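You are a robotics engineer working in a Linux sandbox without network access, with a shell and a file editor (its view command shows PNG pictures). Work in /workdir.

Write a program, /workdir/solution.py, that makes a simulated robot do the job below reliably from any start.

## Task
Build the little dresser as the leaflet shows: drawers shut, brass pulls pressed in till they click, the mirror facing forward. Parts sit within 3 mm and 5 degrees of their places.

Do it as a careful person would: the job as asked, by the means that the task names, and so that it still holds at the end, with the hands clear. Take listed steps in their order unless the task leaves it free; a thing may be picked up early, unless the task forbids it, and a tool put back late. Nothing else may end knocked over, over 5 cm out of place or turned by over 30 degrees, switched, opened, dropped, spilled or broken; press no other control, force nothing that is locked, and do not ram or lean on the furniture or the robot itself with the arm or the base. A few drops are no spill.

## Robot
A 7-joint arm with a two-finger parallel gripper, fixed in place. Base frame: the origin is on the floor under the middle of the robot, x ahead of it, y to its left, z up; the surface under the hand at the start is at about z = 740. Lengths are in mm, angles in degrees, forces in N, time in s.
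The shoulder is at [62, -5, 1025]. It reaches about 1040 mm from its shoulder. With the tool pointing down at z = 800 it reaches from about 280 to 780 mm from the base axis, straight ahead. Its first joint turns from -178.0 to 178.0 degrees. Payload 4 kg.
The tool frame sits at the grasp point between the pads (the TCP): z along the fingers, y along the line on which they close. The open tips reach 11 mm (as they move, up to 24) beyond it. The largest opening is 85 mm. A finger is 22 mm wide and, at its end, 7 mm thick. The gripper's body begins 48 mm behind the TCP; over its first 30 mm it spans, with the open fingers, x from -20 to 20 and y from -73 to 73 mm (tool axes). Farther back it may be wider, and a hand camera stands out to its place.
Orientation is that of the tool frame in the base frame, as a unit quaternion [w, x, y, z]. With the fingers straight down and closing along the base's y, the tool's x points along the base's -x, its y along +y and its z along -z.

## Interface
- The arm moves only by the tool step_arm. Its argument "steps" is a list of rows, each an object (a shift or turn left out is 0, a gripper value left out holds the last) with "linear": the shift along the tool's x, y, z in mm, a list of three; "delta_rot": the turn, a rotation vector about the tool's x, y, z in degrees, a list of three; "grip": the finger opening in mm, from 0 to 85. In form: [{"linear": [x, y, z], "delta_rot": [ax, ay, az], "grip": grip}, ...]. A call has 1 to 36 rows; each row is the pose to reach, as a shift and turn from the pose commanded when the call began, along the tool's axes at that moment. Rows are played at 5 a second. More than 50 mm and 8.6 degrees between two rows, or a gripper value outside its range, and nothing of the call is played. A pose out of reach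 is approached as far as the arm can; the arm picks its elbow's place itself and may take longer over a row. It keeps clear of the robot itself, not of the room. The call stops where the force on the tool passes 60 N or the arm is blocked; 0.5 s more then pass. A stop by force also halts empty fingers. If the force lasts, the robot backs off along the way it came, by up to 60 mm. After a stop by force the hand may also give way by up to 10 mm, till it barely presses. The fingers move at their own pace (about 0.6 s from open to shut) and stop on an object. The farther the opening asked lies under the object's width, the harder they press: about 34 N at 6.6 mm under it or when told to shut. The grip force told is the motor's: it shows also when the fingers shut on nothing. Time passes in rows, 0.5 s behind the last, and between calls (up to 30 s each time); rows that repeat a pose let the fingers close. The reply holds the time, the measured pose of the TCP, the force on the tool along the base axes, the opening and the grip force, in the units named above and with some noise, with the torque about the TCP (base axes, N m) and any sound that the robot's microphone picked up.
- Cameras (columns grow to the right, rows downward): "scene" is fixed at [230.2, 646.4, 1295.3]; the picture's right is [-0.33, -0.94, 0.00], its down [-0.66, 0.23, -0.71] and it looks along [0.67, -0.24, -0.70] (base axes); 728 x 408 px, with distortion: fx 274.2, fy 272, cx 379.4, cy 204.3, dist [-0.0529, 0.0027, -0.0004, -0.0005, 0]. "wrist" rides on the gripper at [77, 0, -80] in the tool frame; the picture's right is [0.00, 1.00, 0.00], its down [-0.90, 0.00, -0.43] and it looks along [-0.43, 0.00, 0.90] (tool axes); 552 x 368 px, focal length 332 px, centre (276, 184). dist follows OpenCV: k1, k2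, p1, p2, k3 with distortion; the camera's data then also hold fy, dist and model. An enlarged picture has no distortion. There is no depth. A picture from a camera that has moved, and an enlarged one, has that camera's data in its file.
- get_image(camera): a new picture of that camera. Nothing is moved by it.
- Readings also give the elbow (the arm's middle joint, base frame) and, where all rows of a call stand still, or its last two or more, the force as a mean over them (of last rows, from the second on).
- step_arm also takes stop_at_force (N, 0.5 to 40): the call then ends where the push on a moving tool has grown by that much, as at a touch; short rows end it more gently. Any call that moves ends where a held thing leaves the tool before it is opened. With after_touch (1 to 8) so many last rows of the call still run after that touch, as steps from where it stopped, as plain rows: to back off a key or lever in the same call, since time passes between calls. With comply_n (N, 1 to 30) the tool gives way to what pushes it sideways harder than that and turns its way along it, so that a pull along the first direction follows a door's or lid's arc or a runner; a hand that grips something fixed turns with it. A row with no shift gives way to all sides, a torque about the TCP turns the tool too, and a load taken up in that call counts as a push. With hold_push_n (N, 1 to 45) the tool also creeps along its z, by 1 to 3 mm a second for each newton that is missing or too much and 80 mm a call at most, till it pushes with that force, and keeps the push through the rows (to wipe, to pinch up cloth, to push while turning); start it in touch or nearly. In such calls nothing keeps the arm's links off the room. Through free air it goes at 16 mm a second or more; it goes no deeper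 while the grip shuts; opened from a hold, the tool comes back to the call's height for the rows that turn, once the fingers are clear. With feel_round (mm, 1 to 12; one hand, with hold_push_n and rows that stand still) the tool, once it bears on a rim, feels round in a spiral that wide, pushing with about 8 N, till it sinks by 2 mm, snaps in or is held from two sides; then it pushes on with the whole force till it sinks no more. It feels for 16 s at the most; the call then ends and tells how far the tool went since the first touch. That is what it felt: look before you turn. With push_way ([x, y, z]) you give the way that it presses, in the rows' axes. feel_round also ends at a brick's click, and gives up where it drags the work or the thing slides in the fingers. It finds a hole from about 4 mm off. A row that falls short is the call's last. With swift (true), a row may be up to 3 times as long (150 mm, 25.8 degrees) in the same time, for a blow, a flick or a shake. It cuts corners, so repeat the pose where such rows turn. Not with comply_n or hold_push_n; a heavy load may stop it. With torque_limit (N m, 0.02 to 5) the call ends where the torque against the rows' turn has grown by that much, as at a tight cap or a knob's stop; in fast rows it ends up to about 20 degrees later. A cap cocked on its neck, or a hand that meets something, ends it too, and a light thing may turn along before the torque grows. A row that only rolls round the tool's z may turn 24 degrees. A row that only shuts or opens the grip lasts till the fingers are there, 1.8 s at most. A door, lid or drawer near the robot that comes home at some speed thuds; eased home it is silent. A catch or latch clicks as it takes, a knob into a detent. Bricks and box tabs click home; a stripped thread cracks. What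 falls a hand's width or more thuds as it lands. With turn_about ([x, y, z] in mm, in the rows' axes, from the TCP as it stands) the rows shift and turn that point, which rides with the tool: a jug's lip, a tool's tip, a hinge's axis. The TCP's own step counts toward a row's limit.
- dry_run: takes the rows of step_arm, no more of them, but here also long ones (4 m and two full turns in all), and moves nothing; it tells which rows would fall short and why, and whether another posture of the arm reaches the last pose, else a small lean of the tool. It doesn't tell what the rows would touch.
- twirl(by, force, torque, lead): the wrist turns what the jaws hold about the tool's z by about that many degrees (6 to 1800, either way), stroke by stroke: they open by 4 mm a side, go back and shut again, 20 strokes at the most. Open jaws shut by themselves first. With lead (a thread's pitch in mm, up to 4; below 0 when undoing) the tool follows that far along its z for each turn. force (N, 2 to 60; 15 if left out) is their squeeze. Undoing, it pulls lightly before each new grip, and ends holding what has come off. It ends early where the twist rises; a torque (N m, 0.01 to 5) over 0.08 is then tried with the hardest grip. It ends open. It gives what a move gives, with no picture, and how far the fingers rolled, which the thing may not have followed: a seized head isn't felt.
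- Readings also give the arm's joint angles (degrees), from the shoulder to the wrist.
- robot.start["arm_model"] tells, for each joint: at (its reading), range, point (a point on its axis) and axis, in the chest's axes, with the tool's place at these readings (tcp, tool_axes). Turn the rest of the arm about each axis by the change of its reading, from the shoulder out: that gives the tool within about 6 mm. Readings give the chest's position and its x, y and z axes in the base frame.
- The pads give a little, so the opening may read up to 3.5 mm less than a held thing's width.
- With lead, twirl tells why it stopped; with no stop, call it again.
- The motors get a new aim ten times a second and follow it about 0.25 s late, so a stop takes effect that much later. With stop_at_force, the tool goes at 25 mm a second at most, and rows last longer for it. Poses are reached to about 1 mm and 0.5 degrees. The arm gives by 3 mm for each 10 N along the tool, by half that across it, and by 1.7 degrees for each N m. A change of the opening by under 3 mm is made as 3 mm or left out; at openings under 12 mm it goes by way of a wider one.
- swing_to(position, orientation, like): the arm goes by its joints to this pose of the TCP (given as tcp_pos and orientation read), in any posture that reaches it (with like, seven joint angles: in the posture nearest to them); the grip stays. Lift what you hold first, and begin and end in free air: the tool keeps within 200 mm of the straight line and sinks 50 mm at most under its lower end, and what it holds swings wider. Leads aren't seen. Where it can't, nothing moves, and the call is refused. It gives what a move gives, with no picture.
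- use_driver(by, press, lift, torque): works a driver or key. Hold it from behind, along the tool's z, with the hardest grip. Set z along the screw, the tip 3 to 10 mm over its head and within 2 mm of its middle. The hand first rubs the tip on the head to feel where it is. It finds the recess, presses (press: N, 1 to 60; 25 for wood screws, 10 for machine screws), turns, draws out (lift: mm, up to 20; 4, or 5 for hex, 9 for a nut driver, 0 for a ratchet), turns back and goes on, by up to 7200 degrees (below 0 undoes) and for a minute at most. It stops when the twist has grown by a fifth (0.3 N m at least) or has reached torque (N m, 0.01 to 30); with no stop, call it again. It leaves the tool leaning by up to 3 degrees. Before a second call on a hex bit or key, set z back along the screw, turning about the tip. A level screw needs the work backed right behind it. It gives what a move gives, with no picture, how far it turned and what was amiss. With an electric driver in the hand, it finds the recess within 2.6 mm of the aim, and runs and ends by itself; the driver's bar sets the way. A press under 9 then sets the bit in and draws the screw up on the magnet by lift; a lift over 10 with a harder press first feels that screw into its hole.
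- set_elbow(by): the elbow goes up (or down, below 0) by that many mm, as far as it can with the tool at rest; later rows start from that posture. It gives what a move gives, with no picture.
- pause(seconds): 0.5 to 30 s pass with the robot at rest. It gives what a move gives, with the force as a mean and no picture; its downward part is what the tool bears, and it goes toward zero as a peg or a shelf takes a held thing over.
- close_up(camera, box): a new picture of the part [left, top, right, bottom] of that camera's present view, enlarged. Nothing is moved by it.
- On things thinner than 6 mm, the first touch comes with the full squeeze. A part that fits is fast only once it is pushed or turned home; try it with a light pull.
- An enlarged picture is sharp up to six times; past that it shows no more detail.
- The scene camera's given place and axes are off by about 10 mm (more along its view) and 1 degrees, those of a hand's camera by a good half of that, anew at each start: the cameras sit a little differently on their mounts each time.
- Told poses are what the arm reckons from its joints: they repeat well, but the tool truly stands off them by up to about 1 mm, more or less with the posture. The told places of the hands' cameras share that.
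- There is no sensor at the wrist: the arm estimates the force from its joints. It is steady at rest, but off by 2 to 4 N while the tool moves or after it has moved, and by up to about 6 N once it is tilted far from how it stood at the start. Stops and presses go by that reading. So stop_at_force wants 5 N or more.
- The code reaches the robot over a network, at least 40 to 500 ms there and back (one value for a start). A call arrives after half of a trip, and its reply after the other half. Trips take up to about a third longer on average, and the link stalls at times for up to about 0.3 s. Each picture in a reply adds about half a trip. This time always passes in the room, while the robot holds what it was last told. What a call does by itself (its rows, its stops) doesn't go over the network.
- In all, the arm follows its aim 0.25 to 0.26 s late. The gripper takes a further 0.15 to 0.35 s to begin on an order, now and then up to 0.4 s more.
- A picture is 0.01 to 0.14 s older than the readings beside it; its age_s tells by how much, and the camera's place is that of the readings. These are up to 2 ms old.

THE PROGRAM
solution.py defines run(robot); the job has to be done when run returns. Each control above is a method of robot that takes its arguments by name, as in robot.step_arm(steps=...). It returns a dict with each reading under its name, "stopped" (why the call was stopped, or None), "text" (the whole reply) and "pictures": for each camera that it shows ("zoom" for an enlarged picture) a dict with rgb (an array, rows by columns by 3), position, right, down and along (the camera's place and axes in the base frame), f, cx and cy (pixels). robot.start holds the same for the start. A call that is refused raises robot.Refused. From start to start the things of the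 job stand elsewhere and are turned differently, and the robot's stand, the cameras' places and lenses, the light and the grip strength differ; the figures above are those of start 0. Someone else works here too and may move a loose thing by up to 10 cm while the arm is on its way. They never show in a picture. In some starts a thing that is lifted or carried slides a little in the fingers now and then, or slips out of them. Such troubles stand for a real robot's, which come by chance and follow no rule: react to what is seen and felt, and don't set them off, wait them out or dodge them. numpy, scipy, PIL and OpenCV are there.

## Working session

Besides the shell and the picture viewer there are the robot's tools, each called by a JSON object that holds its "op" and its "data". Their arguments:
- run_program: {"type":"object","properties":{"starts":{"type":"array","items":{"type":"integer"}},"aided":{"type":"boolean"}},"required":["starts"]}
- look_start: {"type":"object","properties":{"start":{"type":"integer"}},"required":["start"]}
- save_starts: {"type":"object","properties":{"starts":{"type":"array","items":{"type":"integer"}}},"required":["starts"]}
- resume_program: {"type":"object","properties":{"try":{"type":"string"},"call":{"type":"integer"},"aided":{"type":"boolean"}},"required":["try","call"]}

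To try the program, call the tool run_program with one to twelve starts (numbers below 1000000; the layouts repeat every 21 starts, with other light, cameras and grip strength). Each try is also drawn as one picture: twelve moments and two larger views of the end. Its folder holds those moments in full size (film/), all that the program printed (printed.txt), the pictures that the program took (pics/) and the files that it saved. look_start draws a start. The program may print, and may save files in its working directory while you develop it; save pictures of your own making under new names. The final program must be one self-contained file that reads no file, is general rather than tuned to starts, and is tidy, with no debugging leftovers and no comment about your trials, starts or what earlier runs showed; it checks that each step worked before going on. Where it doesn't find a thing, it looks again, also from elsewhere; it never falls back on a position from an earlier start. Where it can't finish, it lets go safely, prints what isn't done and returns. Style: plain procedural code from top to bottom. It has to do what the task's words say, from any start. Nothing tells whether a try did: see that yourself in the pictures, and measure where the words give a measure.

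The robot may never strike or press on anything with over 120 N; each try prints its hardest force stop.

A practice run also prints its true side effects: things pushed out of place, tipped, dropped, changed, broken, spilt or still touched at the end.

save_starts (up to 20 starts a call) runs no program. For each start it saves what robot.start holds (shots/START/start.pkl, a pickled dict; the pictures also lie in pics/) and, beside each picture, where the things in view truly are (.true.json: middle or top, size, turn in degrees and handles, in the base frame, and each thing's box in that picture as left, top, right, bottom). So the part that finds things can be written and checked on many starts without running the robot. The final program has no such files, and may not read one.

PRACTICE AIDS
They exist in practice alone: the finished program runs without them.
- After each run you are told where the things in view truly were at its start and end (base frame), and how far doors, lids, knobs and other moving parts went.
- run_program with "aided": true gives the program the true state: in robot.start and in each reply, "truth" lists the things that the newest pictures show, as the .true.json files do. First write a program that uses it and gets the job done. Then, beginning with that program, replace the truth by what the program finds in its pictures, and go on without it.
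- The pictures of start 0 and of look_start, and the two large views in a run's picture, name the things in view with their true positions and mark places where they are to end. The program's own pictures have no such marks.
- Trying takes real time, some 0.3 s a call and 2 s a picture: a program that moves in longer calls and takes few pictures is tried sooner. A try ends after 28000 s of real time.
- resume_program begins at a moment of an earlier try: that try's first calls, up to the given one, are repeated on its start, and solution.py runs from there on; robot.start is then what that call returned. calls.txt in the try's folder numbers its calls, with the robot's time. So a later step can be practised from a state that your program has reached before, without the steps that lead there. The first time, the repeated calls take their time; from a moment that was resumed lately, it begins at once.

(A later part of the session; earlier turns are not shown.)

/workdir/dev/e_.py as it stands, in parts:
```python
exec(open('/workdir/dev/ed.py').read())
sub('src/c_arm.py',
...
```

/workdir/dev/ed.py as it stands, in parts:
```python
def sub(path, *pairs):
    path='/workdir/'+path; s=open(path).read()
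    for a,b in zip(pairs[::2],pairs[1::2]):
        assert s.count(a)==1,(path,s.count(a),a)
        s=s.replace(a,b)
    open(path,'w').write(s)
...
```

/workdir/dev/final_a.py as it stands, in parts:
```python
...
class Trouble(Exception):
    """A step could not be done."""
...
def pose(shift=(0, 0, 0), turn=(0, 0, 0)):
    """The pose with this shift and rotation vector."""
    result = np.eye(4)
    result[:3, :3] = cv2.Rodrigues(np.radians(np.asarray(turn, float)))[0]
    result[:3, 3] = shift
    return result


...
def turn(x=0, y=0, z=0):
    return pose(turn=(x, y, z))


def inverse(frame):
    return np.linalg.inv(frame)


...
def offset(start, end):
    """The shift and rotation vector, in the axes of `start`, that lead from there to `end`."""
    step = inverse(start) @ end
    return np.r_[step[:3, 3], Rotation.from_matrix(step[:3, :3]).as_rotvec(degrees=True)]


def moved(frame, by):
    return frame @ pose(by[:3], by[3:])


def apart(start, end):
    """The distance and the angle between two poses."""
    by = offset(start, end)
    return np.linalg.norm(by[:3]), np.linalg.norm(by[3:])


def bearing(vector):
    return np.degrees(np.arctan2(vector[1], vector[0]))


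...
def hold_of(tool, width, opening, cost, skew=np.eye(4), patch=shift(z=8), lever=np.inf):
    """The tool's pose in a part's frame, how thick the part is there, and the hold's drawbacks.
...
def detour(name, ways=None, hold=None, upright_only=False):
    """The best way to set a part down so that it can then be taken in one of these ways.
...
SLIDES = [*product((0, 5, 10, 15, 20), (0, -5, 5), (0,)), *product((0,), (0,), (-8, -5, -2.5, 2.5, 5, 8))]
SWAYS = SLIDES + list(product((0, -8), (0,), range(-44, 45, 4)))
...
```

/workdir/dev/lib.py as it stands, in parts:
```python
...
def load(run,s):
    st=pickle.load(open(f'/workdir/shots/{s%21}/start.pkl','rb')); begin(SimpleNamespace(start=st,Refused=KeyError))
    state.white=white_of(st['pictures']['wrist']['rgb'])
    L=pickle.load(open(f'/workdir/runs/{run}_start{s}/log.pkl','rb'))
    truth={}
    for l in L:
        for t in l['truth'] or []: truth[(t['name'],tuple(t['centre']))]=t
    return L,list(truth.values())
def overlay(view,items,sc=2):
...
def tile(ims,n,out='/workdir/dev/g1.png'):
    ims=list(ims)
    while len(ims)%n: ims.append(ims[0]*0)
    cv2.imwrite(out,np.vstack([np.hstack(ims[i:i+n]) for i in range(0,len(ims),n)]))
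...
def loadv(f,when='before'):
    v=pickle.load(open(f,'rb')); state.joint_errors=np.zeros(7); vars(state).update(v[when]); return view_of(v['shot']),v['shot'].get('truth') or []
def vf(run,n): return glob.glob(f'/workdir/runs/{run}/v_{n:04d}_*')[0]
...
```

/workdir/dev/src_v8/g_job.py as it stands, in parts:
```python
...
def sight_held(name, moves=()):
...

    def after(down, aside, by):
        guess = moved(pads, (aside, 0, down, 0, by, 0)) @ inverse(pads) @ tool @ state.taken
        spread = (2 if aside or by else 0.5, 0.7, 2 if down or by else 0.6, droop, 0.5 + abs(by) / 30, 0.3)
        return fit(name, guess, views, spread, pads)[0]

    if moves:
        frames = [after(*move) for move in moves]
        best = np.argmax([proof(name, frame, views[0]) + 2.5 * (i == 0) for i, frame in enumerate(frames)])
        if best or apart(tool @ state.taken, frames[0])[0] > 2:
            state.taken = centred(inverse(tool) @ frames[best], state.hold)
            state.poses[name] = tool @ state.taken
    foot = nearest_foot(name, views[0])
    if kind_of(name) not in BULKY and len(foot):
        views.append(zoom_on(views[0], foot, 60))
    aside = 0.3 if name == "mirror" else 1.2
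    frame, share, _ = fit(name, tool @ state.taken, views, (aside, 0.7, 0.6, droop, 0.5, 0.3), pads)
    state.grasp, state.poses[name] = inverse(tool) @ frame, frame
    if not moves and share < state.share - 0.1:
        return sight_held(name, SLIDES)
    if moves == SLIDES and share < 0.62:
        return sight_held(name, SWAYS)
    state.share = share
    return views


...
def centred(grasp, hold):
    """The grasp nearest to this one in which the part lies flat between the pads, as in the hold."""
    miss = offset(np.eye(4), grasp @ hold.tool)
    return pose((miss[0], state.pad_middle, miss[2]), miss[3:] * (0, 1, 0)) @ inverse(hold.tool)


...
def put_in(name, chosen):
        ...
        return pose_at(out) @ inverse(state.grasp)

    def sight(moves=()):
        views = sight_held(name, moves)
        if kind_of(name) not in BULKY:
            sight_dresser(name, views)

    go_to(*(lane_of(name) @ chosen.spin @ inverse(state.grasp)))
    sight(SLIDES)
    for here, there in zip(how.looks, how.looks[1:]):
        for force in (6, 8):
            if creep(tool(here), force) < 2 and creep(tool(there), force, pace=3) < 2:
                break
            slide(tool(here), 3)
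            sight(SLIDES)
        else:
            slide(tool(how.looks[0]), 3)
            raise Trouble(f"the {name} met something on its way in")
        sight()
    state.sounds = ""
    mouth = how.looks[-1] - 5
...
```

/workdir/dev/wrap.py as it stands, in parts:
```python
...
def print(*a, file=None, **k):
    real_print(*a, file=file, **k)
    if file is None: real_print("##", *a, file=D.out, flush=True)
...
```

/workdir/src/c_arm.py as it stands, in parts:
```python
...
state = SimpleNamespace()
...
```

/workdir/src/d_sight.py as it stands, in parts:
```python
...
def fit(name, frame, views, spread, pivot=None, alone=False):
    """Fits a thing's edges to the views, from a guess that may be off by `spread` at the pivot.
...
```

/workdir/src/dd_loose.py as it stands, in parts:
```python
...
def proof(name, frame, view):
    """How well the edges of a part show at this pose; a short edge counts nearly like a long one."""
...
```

View /workdir/dev/g1.png

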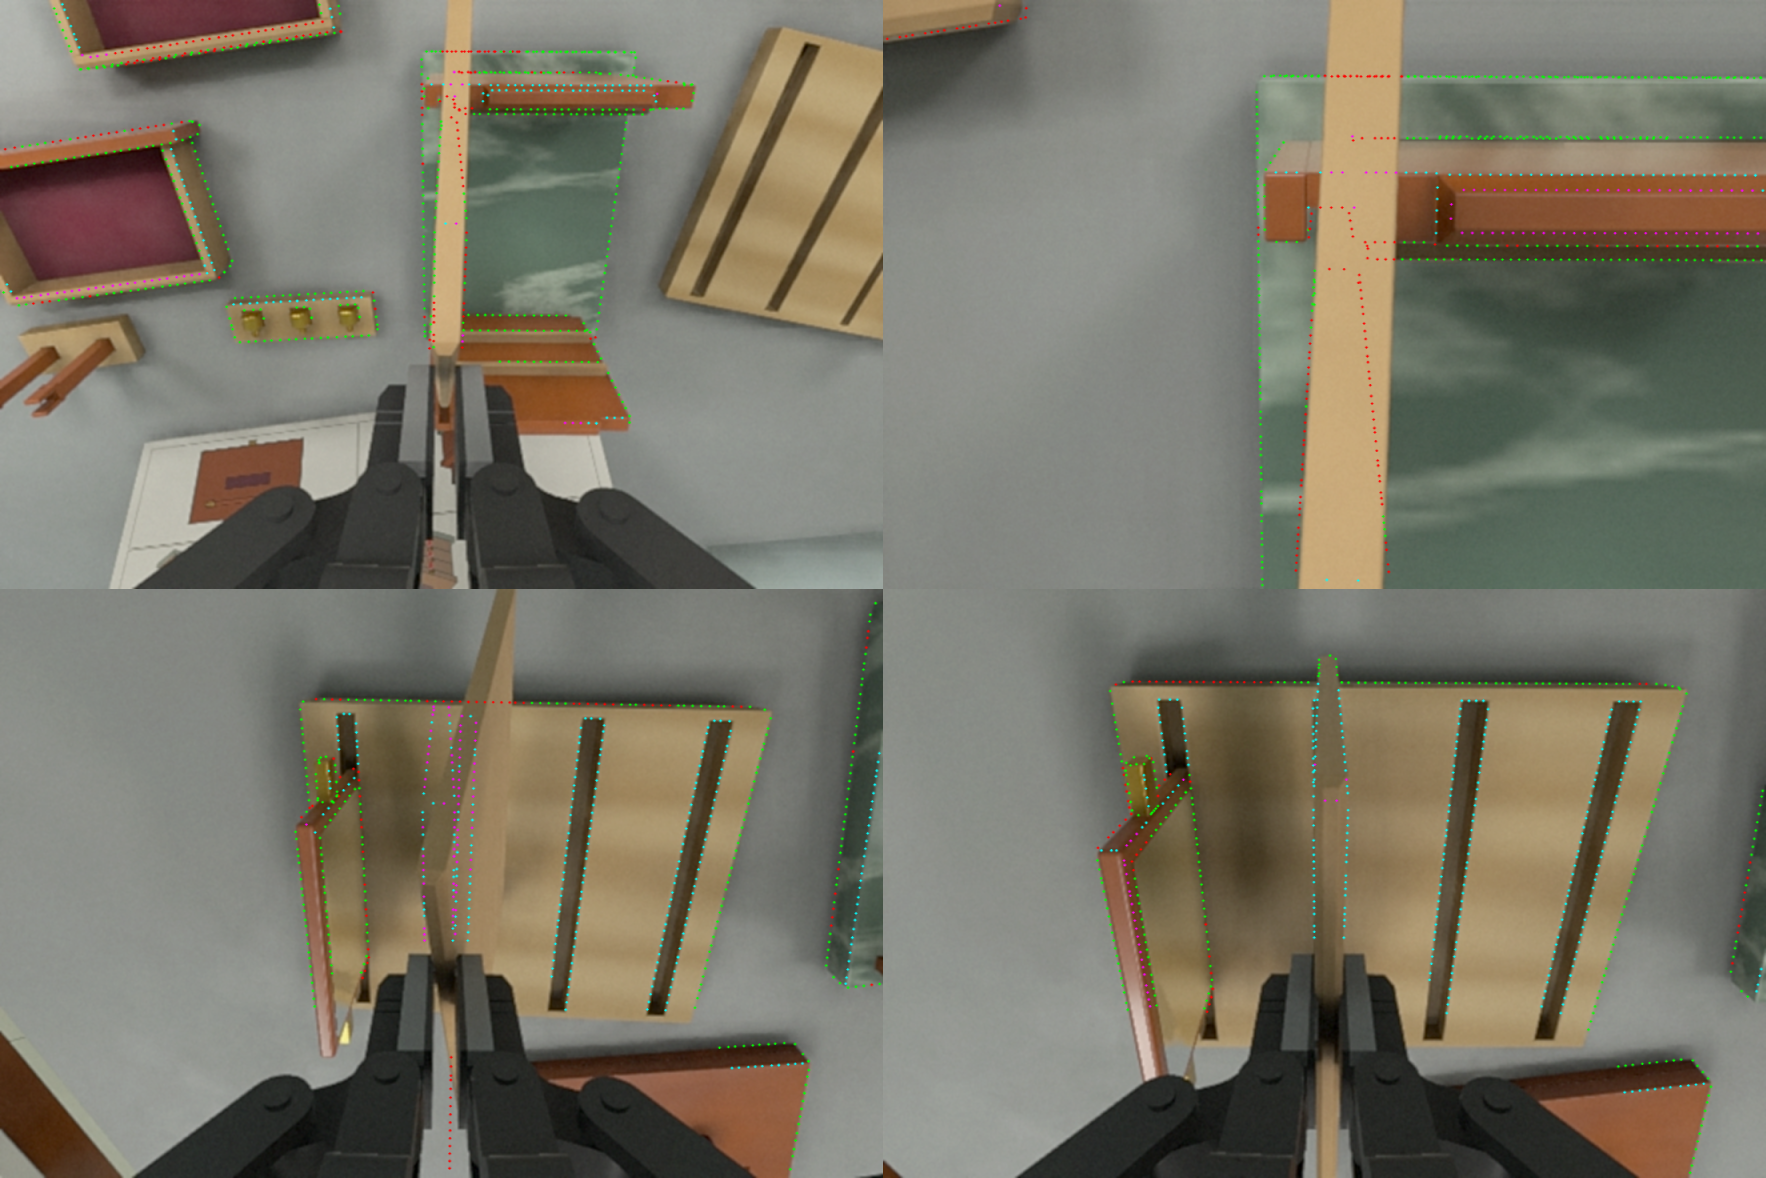

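```bash
cd /workdir && export OMP_NUM_THREADS=1 && grep -n "def proof" -A28 src/dd_loose.py; cat > /tmp/c4.py <<'E'
exec(open('/workdir/dev/lib.py').read())
name='back'
for n in (137,142):
    v,_=loadv(vf('042_start153',n),'before')
    state.taken=state.at_first
    tool=v.tool; views=[v]
    pads = tool @ state.hold.patch @ turn(y=bearing(-tool[2, 2::-2]))
    def after(down, aside, by):
        guess = moved(pads, (aside, 0, down, 0, by, 0)) @ inverse(pads) @ tool @ state.taken
        spread = (2 if aside or by else 0.5, 0.7, 2 if down or by else 0.6, 0.3, 0.5 + abs(by) / 30, 0.3)
        return fit(name, guess, views, spread, pads)
    t=time.time(); R=[]
    for m in SWAYS+list(product((8,14),(0,),range(-60,61,4))):
        f,s,_=after(*m); R.append((proof(name,f,v),s,m,m in SWAYS,m in SLIDES,offset(pads, f@inverse(tool@state.taken)@pads).round(1)))
    print(time.time()-t)
    R.sort(key=lambda r:-r[0])
    for r in R[:10]: print(n,round(r[0],1),round(r[1],2),*r[2:])
    print('best slides', next(r for r in R if r[4]))
    print('best sways', next(r for r in R if r[3]))
E
python3 /tmp/c4.py; for p in "right side" "left side" back mirror top "drawer ." "post ."; do echo -n "$p: "; cat runs/0{26,27,30,31}_*/trace.txt | grep -E "^ v[0-9]+ $p t_held" | sed -E 's/.*t_held ([0-9.]+)\/.*/\1/' | sort -n | awk '{a[NR]=$1} END{print NR, a[1], a[int(NR*.02)+1], a[int(NR*.05)+1], a[int(NR*.1)+1], a[int(NR*.25)+1], a[int(NR*.5)+1]}'; done
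```

```text
140:def proof(name, frame, view):
141-    """How well the edges of a part show at this pose; a short edge counts nearly like a long one."""
142-    lines = edge_lines(name, {**things_near(frame[:3, 3]), name: frame}, view, 5)
143-    if not lines or not len(lines.seen):
144-        return 0
145-    gap, worth = nearest_edges(lines, 1.5)
146-    noise = np.hypot(0.65, 0.33 * view.focus / lines.seen[:, 2])
147-    found = np.minimum(worth / np.where(lines.border, 0.35, 0.15), 1) * np.exp(-0.5 * (gap / noise) ** 2)
148-    _, edge, counts = np.unique(lines.edge, return_inverse=True, return_counts=True)
149-    return np.sum(np.where(lines.border, found - 0.55, found / 2 - 0.2) / np.sqrt(counts[edge]))
150-
151-
152-def fit_pull(name, starts, views, spread):
153-    """Fits the outline of a pull to the brass patch nearest to it in each view, from some guesses.
154-
155-    Gives the pose, and by how many mm the outlines still differ.
156-    """
157-    ways = about("z", np.arange(32) * np.pi / 16)[:, :2, 0]
158-    middle = middle_of(name, starts[0])
159-    screens = {other: frame for other, frame in things_near(middle).items() if other != name}
160-    outlines = []
161-    for view in views:
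162-        scale = view.focus / np.linalg.norm(middle - view.camera[:3, 3])
163-        gap, pixels = min(((np.linalg.norm(patch.pixels - pixels_of(view, middle), axis=1).min() / scale,
164-                            patch.pixels) for patch in patches(name, view)),
165-                          key=lambda entry: entry[0], default=(np.inf, None))
166-        if gap < 15:
167-            outlines.append((view, scale, (pixels @ ways.T).max(0) + 0.4))
168-    if not outlines:
6.045690298080444
137 2.9 0.93 (-8, 0, -36) True False [ -0.3  -0.5  -8.4  -0.4 -35.5   1.3]
137 2.9 0.88 (0, 0, -20) True False [  0.7  -0.4   0.6  -0.3 -20.1   1.2]
137 2.8 0.88 (-8, 0, -32) True False [ -0.6  -0.5  -8.2  -0.4 -31.9   1.2]
137 2.7 0.88 (-8, 0, -28) True False [ -0.4  -0.4  -7.7  -0.3 -28.2   1.1]
137 2.4 0.86 (0, 0, -32) True False [ -0.4  -0.3  -0.6  -0.3 -31.5   1.1]
137 2.3 0.88 (-8, 0, -24) True False [  1.   -0.5  -6.9  -0.3 -24.5   1.2]
137 2.1 0.86 (8, 0, -16) False False [  1.2  -0.2   8.5  -0.2 -16.    1.1]
137 2.1 0.9 (0, 0, -28) True False [ -1.5  -0.3  -0.8  -0.3 -27.4   1.1]
137 2.1 0.91 (-8, 0, -40) True False [ -0.4  -0.3  -8.6  -0.3 -39.4   1. ]
137 2.0 0.88 (0, 0, -24) True False [ -1.2  -0.2  -0.2  -0.2 -23.9   1. ]
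best slides (np.float64(1.4042808339555357), np.float64(0.7906976744186046), (10, -5, 0), True, True, array([-5.3, -0. , 11.1, -0.3, -0. ,  0.6]))
best sways (np.float64(2.9389426648017434), np.float64(0.9327354260089686), (-8, 0, -36), True, False, array([ -0.3,  -0.5,  -8.4,  -0.4, -35.5,   1.3]))
6.113690137863159
142 2.6 0.72 (14, 0, 28) False False [-1.3  0.7 14.5 -2.1 28.8  0.6]
142 2.4 0.88 (8, 0, -16) False False [  1.   -0.3   8.6  -0.3 -15.7   1.5]
142 1.9 0.8 (0, 0, -28) True False [ -0.9  -0.1  -0.2  -0.3 -27.7   1.2]
142 1.8 0.87 (0, 0, -24) True False [ -0.7  -0.1   0.1  -0.3 -23.9   1.2]
142 1.8 0.89 (-8, 0, -32) True False [ -0.7  -0.2  -8.   -0.4 -31.9   1.3]
142 1.7 0.79 (14, 0, -16) False False [  0.4  -0.2  14.   -0.3 -15.5   1.5]
142 1.7 0.89 (-8, 0, -40) True False [ -0.3  -0.2  -8.5  -0.4 -39.5   1.2]
142 1.6 0.86 (-8, 0, -36) True False [ -0.9  -0.2  -8.5  -0.4 -35.5   1.2]
142 1.6 0.86 (14, 0, -24) False False [  0.3  -0.5  13.4  -0.3 -22.8   1.9]
142 1.5 0.79 (14, 0, -20) False False [  0.2  -0.2  13.8  -0.3 -19.3   1.7]
best slides (np.float64(0.30740248401690906), np.float64(0.6553254437869822), (20, 0, 0), True, True, array([-0.1,  0.5, 20.8, -0.5, -0. ,  0.8]))
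best sways (np.float64(1.871902025737175), np.float64(0.8011928429423459), (0, 0, -28), True, False, array([ -0.9,  -0.1,  -0.2,  -0.3, -27.7,   1.2]))
right side: 68 0.62 0.88 0.90 0.93 0.95 0.97
left side: 69 0.86 0.88 0.91 0.92 0.95 0.96
back: 121 0.50 0.79 0.92 0.94 0.95 0.96
mirror: 132 0.43 0.48 0.52 0.64 0.81 0.92
top: 97 0.76 0.76 0.78 0.80 0.85 0.87
drawer .: 215 0.76 0.93 0.94 0.95 0.96 0.98
post .: 121 0.78 0.81 0.85 0.87 0.91 0.93
```

```bash
cd /workdir && export OMP_NUM_THREADS=1 && cp -r src dev/src_v9 && grep -n "^PANELS" src/*.py && grep -n "def detour" -A62 src/f_plan.py && grep -n "def hold_of" -A14 src/*.py && grep -n "sight_held(" src/*.py
```

```text
src/f_plan.py:4:PANELS = ("left side", "right side", "back", "mirror")
438:def detour(name, ways=None, hold=None, upright_only=False):
439-    """The best way to set a part down so that it can then be taken in one of these ways.
440-
441-    With a hold, the part is in the fingers already.
442-    """
443-    frame = state.poses[name] if hold else straightened(name)
444-    others = obstacles(without=[name])
445-    takes = [(0, hold)] if hold else [
446-        (merit_of(picking(name, frame @ one.skew, one), one, others) - one.cost, one)
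447-        for one in pinches(name, frame) + special_holds(name, frame)]
448-    takes = [(merit, one) for merit, one in takes if merit > HOPELESS]
449-    pairs = []
450-    for rests in rests_of(name, ways) if takes else ():
451-        if upright_only and not rests[0].upright:
452-            continue
453-        for rest in rests if ways else ():
454-            rest.merit += (straight_plan(name, tidied(name, rest.frame), ways, others).merit if rest.upright
455-                           else ways[0].merit - 35)
456-        rests.sort(key=lambda rest: -rest.merit)
457-        for merit, one in takes:
458-            tools = np.array([frame @ one.skew, rests[0].frame]) @ one.tool
459-            leans = np.degrees(np.arccos(-0.999 * tools[:, 2, 2]))
460-            if (leans[1] < 100 and abs(lever_of(name, rests[0].frame, one)) < one.lever
461-                    and apply(tools[1], hand_corners(one.width))[:, 2].min() > state.table + 0.3):
462-                pairs.append((merit - 5 - leans @ leans / 700, one, rests))
463-    best, patience = SimpleNamespace(merit=-999), 12
464-    pairs.sort(key=lambda pair: -pair[0] - pair[2][0].merit)
465-    for count, (merit, one, rests) in enumerate(pairs):
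466-        if count > 12 and best.merit > pairs[0][0] + pairs[0][2][0].merit - 10 - count / 10:
467-            break
468-        for rest in rests:
469-            if merit + rest.merit > max(best.merit, HOPELESS):
470-                total = merit + rest.merit + merit_of(picking(name, rest.frame, one), one, others)
471-                if total > max(best.merit, HOPELESS) and ways and not rest.upright:
472-                    if rest.onward is None and patience:
473-                        rest.onward, patience = merit_onward(name, rest, ways), patience - 1
474-                    total += min((-999 if rest.onward is None else rest.onward) - ways[0].merit + 35, 0)
475-                if total > best.merit:
476-                    best = SimpleNamespace(merit=total, hold=one, rest=rest)
477-    return best
478-
479-
480-def pushers(name, way, others):
481-    """The tool's poses in which the open fingers' tips stand just behind the edge of a flat panel."""
482-    corners = corners_of(name, state.poses[name])
483-    middle = corners.mean(0)
484-    for heading, lean in product((0, 180), (0, 15, -15, 30, -30)):
485-        tool = downward(bearing(way) + heading, lean)
486-        ends = apply(tool, [(x, 0, tips(50)) for x in (-11, 11)])
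487-        spot = middle + way * (((corners - middle) @ way).min() - (ends @ way).max() - 8)
488-        tool = shift(*spot[:2], corners[:, 2].min() - ends[:, 2].min() + 0.5) @ tool
489-        gap = clearance([tool, shift(*40 * way) @ tool], hand_boxes(50), others).min()
490-        if gap > -1.8:
491-            yield shift(z=max(1.2 - gap, 0)) @ tool
492-
493-
494-def way_to_push(name):
495-    """The tool's two poses that push a panel which lies flat to where it can be taken, if any do."""
496-    frame, others = state.poses[name], obstacles(without=[name])
497-    edge = bearing(frame[:3, 2])
498-    best, best_merit = None, HOPELESS
499-    for far, square, aslant in product((25, 45, 70, 100), range(0, 360, 90), (0, -20, 20)):
500-        way, by = apply(turn(z=edge + square), (1, 0, 0)), apply(turn(z=edge + square + aslant), (far, 0, 0))
src/f_plan.py:7:def hold_of(tool, width, opening, cost, skew=np.eye(4), patch=shift(z=8), lever=np.inf):
src/f_plan.py-8-    """The tool's pose in a part's frame, how thick the part is there, and the hold's drawbacks.
src/f_plan.py-9-
src/f_plan.py-10-    The part turns by `skew` as it is taken up.  The pads press it round `patch`, and keep it
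src/f_plan.py-11-    from swivelling as long as its weight acts within `lever` of that.
src/f_plan.py-12-    """
src/f_plan.py-13-    return SimpleNamespace(tool=tool, width=width, opening=opening, cost=cost, skew=skew,
src/f_plan.py-14-                           patch=patch, lever=lever)
src/f_plan.py-15-
src/f_plan.py-16-
src/f_plan.py-17-def top_holds(width, opening, spot, heading, alongs, leans, foot=None):
src/f_plan.py-18-    """Holds from above, from either end of a part.
src/f_plan.py-19-
src/f_plan.py-20-    The camera should see the part's near `foot`: how far out and how high that is, and how far
src/f_plan.py-21-    out the camera has to be for it.
src/g_job.py:106:def sight_held(name, moves=()):
src/g_job.py:136:        return sight_held(name, SLIDES)
src/g_job.py:138:        return sight_held(name, SWAYS)
src/g_job.py:202:        sight_held(name, SWAYS)
src/g_job.py:246:            views = sight_held(name, SLIDES)
src/g_job.py:287:        sight_held(name, SLIDES)
src/g_job.py:313:        views = sight_held(name, moves)
src/g_job.py:401:        sight_held(state.held, SLIDES)
```

```bash
cd /workdir && export OMP_NUM_THREADS=1 && python3 - <<'E'
exec(open('/workdir/dev/ed.py').read())
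sub('src/g_job.py',
'''def sight_held(name, moves=()):
    """Measures how the part sits in the fingers; gives the views.

    It is also looked for where it would be after each of these moves between the pads.
    """''','''def sight_held(name, moves=(), trust=2.5):
    """Measures how the part sits in the fingers; gives the views.

    It is also looked for where it would be after each of these moves between the pads.  A move
    is believed if its proof is better by `trust` than that of the part's last pose.
    """''',
'''+ 2.5 * (i == 0) for i, frame in enumerate(frames)])
        if best or apart(tool @ state.taken, frames[0])[0] > 2:
            state.taken = centred(inverse(tool) @ frames[best], state.hold)
''','''+ trust * (i == 0) for i, frame in enumerate(frames)])
        if best or apart(tool @ state.taken, frames[0])[0] > 2:
            state.taken, trust = centred(inverse(tool) @ frames[best], state.hold), 0
''',
'''    if moves == SLIDES and share < 0.62:
        return sight_held(name, SWAYS)
''','''    # The back is held off its middle and seen edge on: it may swing far and still match fairly well.
    if moves == SLIDES and share < (0.8 if name == "back" else 0.62):
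        return sight_held(name, SWAYS, trust)
''',
'''    sight(SLIDES)
    for here, there in zip(how.looks, how.looks[1:]):
''','''    sight(SLIDES)
    if name == "back" and apart(state.at_first, state.grasp)[1] > 10:
        raise Trouble(f"the {name} has swung round in the fingers")
    for here, there in zip(how.looks, how.looks[1:]):
''')
E
cat > /tmp/c5.py <<'E'
exec(open('/workdir/dev/lib.py').read())
name='back'
for n in (137,):
  for seed in range(4):
    v,_=loadv(vf('042_start153',n),'before')
    state.random=np.random.default_rng(seed)
    z=pickle.load(open(vf('042_start153',n+1),'rb'))['shot']; w=pickle.load(open(vf('042_start153',n),'rb'))['shot']
    state.robot=SimpleNamespace(get_image=lambda camera:{'pictures':{'wrist':w}}, close_up=lambda camera,box:{'pictures':{'zoom':z}})
    t=time.time(); sight_held(name,SLIDES)
    print(n, round(state.share,2), offset(np.eye(4),inverse(state.grasp)), apart(state.at_first,state.grasp), time.time()-t)
    hold = hold_of(inverse(state.grasp), state.hold.width, state.hold.opening, 0, lever=state.hold.lever)
    c=detour(name,None,hold); print(c.merit, c.rest.stand if c.merit>-900 else None)
E
python3 /tmp/c5.py
```

```text
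137 0.67 [ 32.77   0.26 131.6  179.52   1.07  11.67] (np.float64(20.552851571073038), np.float64(7.56257757804008)) 3.9598989486694336
-5.837487781388551 rack
137 0.69 [ 34.88  -0.01 123.17 178.02   1.3   24.29] (np.float64(38.30617883847796), np.float64(15.65375634709135)) 4.150434494018555
-6.103252775181319 rack
137 0.7 [ 32.85   0.29 132.87 179.51   1.06  11.68] (np.float64(21.185953623215656), np.float64(7.5657032713469405)) 4.138122081756592
-5.837555546668164 rack
137 0.71 [ 29.08  -0.19 132.33 178.83   2.03  18.31] (np.float64(25.6790901635406), np.float64(11.857485683875318)) 4.330263614654541
-5.953732667099716 rack
```

```bash
cd /workdir && export OMP_NUM_THREADS=1 && cat > /tmp/c6.py <<'E'
exec(open('/workdir/dev/lib.py').read())
name='back'
ims=[]
for n in (137,150):
    z,_=loadv(vf('042_start153',n+1),'before')
    v,_=loadv(vf('042_start153',n),'before')
    tool=v.tool; views=[v,z]
    pads = tool @ state.hold.patch @ turn(y=bearing(-tool[2, 2::-2]))
    R=[]
    for down,by in product((0,6,12),range(-48,1,8)):
        guess = moved(pads, (0, 0, down, 0, by, 0)) @ inverse(pads) @ tool @ state.at_first
        f,s,_=fit(name, guess, views, (2,0.7,3,1,4,1.5), pads)
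        f,s,_=fit(name, f, views, (2,0.7,2,1,2,1), pads)
        R.append((proof(name,f,v)+proof(name,f,z),s,(down,by),offset(pads, f@inverse(tool@state.at_first)@pads).round(1),f))
    R.sort(key=lambda r:-r[0])
    for r in R[:8]: print(n,round(r[0],1),round(r[1],2),*r[2:4])
    ims+=[overlay(v,[(name,R[0][4])]),overlay(z,[(name,R[0][4])])]
tile([cv2.resize(i,None,fx=.7,fy=.7,interpolation=cv2.INTER_AREA) for i in ims],2)
E
python3 /tmp/c6.py
```

```text
137 9.3 0.68 (12, -8) [11.5 -1.2 21.5 -0.8 21.7  2.9]
137 9.1 0.75 (6, -8) [ 8.1 -1.4 18.8 -0.9 25.   2.8]
137 8.8 0.9 (0, -16) [ -0.5  -1.4   0.2   0.6 -29.8   2.5]
137 8.4 0.91 (0, -24) [ -1.   -1.5  -1.3   0.7 -32.2   2.6]
137 8.0 0.9 (0, -40) [ -0.9  -1.6  -4.1   0.7 -36.1   2.8]
137 7.9 0.91 (0, -48) [ -0.2  -1.7  -5.1   0.8 -37.9   2.9]
137 7.8 0.9 (6, -16) [ -1.6  -1.4   4.7   0.5 -27.3   2.5]
137 7.6 0.91 (6, -32) [ -1.6  -1.5   1.4   0.7 -32.    2.6]
150 7.6 0.89 (6, -40) [  1.3  -1.2   3.8   0.6 -35.2   3.2]
150 7.6 0.9 (0, -16) [ -0.6  -1.2   2.8   0.4 -29.9   3. ]
150 7.5 0.74 (12, 0) [ 3.8  0.7 17.6 -3.2 24.   0.4]
150 7.3 0.87 (6, -32) [ -1.   -1.2   4.8   0.5 -31.9   3.1]
150 7.2 0.91 (0, -24) [ -1.   -1.3   1.2   0.6 -32.3   3.1]
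150 7.2 0.89 (6, -24) [ -2.1  -1.3   5.5   0.5 -30.1   3.1]
150 7.1 0.9 (6, -48) [  2.6  -1.4   2.6   0.6 -38.4   3.5]
150 7.1 0.73 (0, -8) [ 7.7  0.6 15.1 -3.2 18.9  0.6]
```

View /workdir/dev/g1.png

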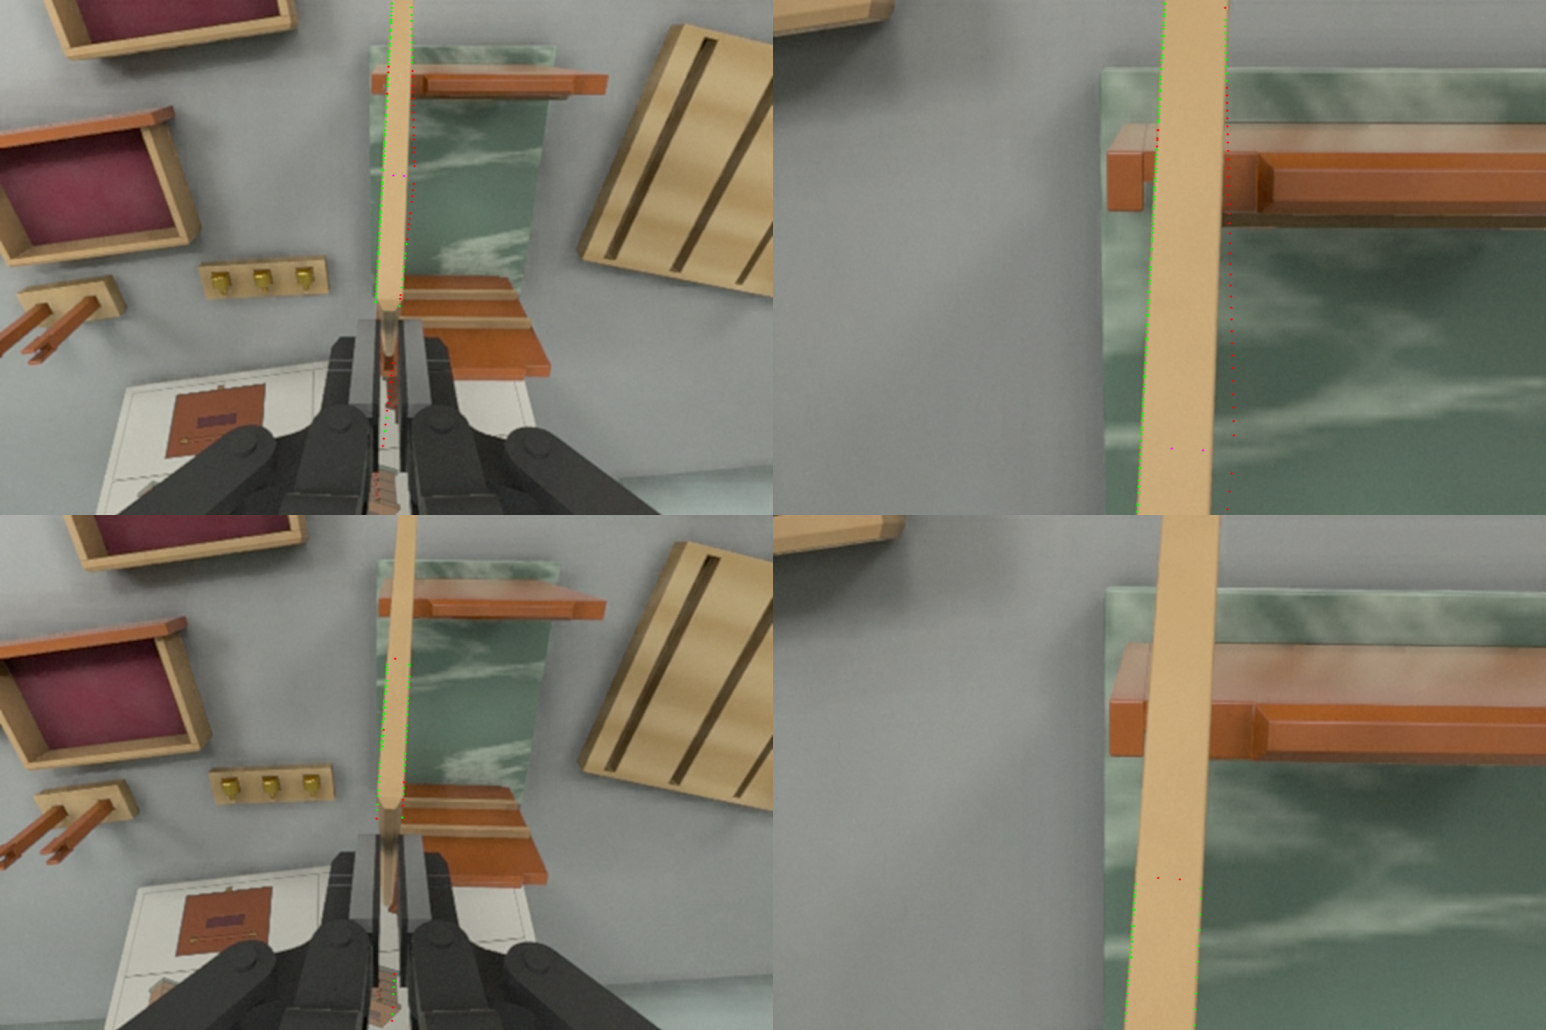

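```bash
cd /workdir && export OMP_NUM_THREADS=1 && cp dev/src_v9/*.py src/ && python3 dev/mk.py plain && cp solution.py dev/final_b.py && diff dev/final_a.py dev/final_b.py | grep -c '^[<>]'; python3 -m pyflakes solution.py 2>/dev/null | head; awk 'length>110' solution.py | wc -l; grep -n -i "trial\|start [0-9]\|earlier run\|debug\|open(" solution.py | head
```

```text
2643 lines
40
0
```

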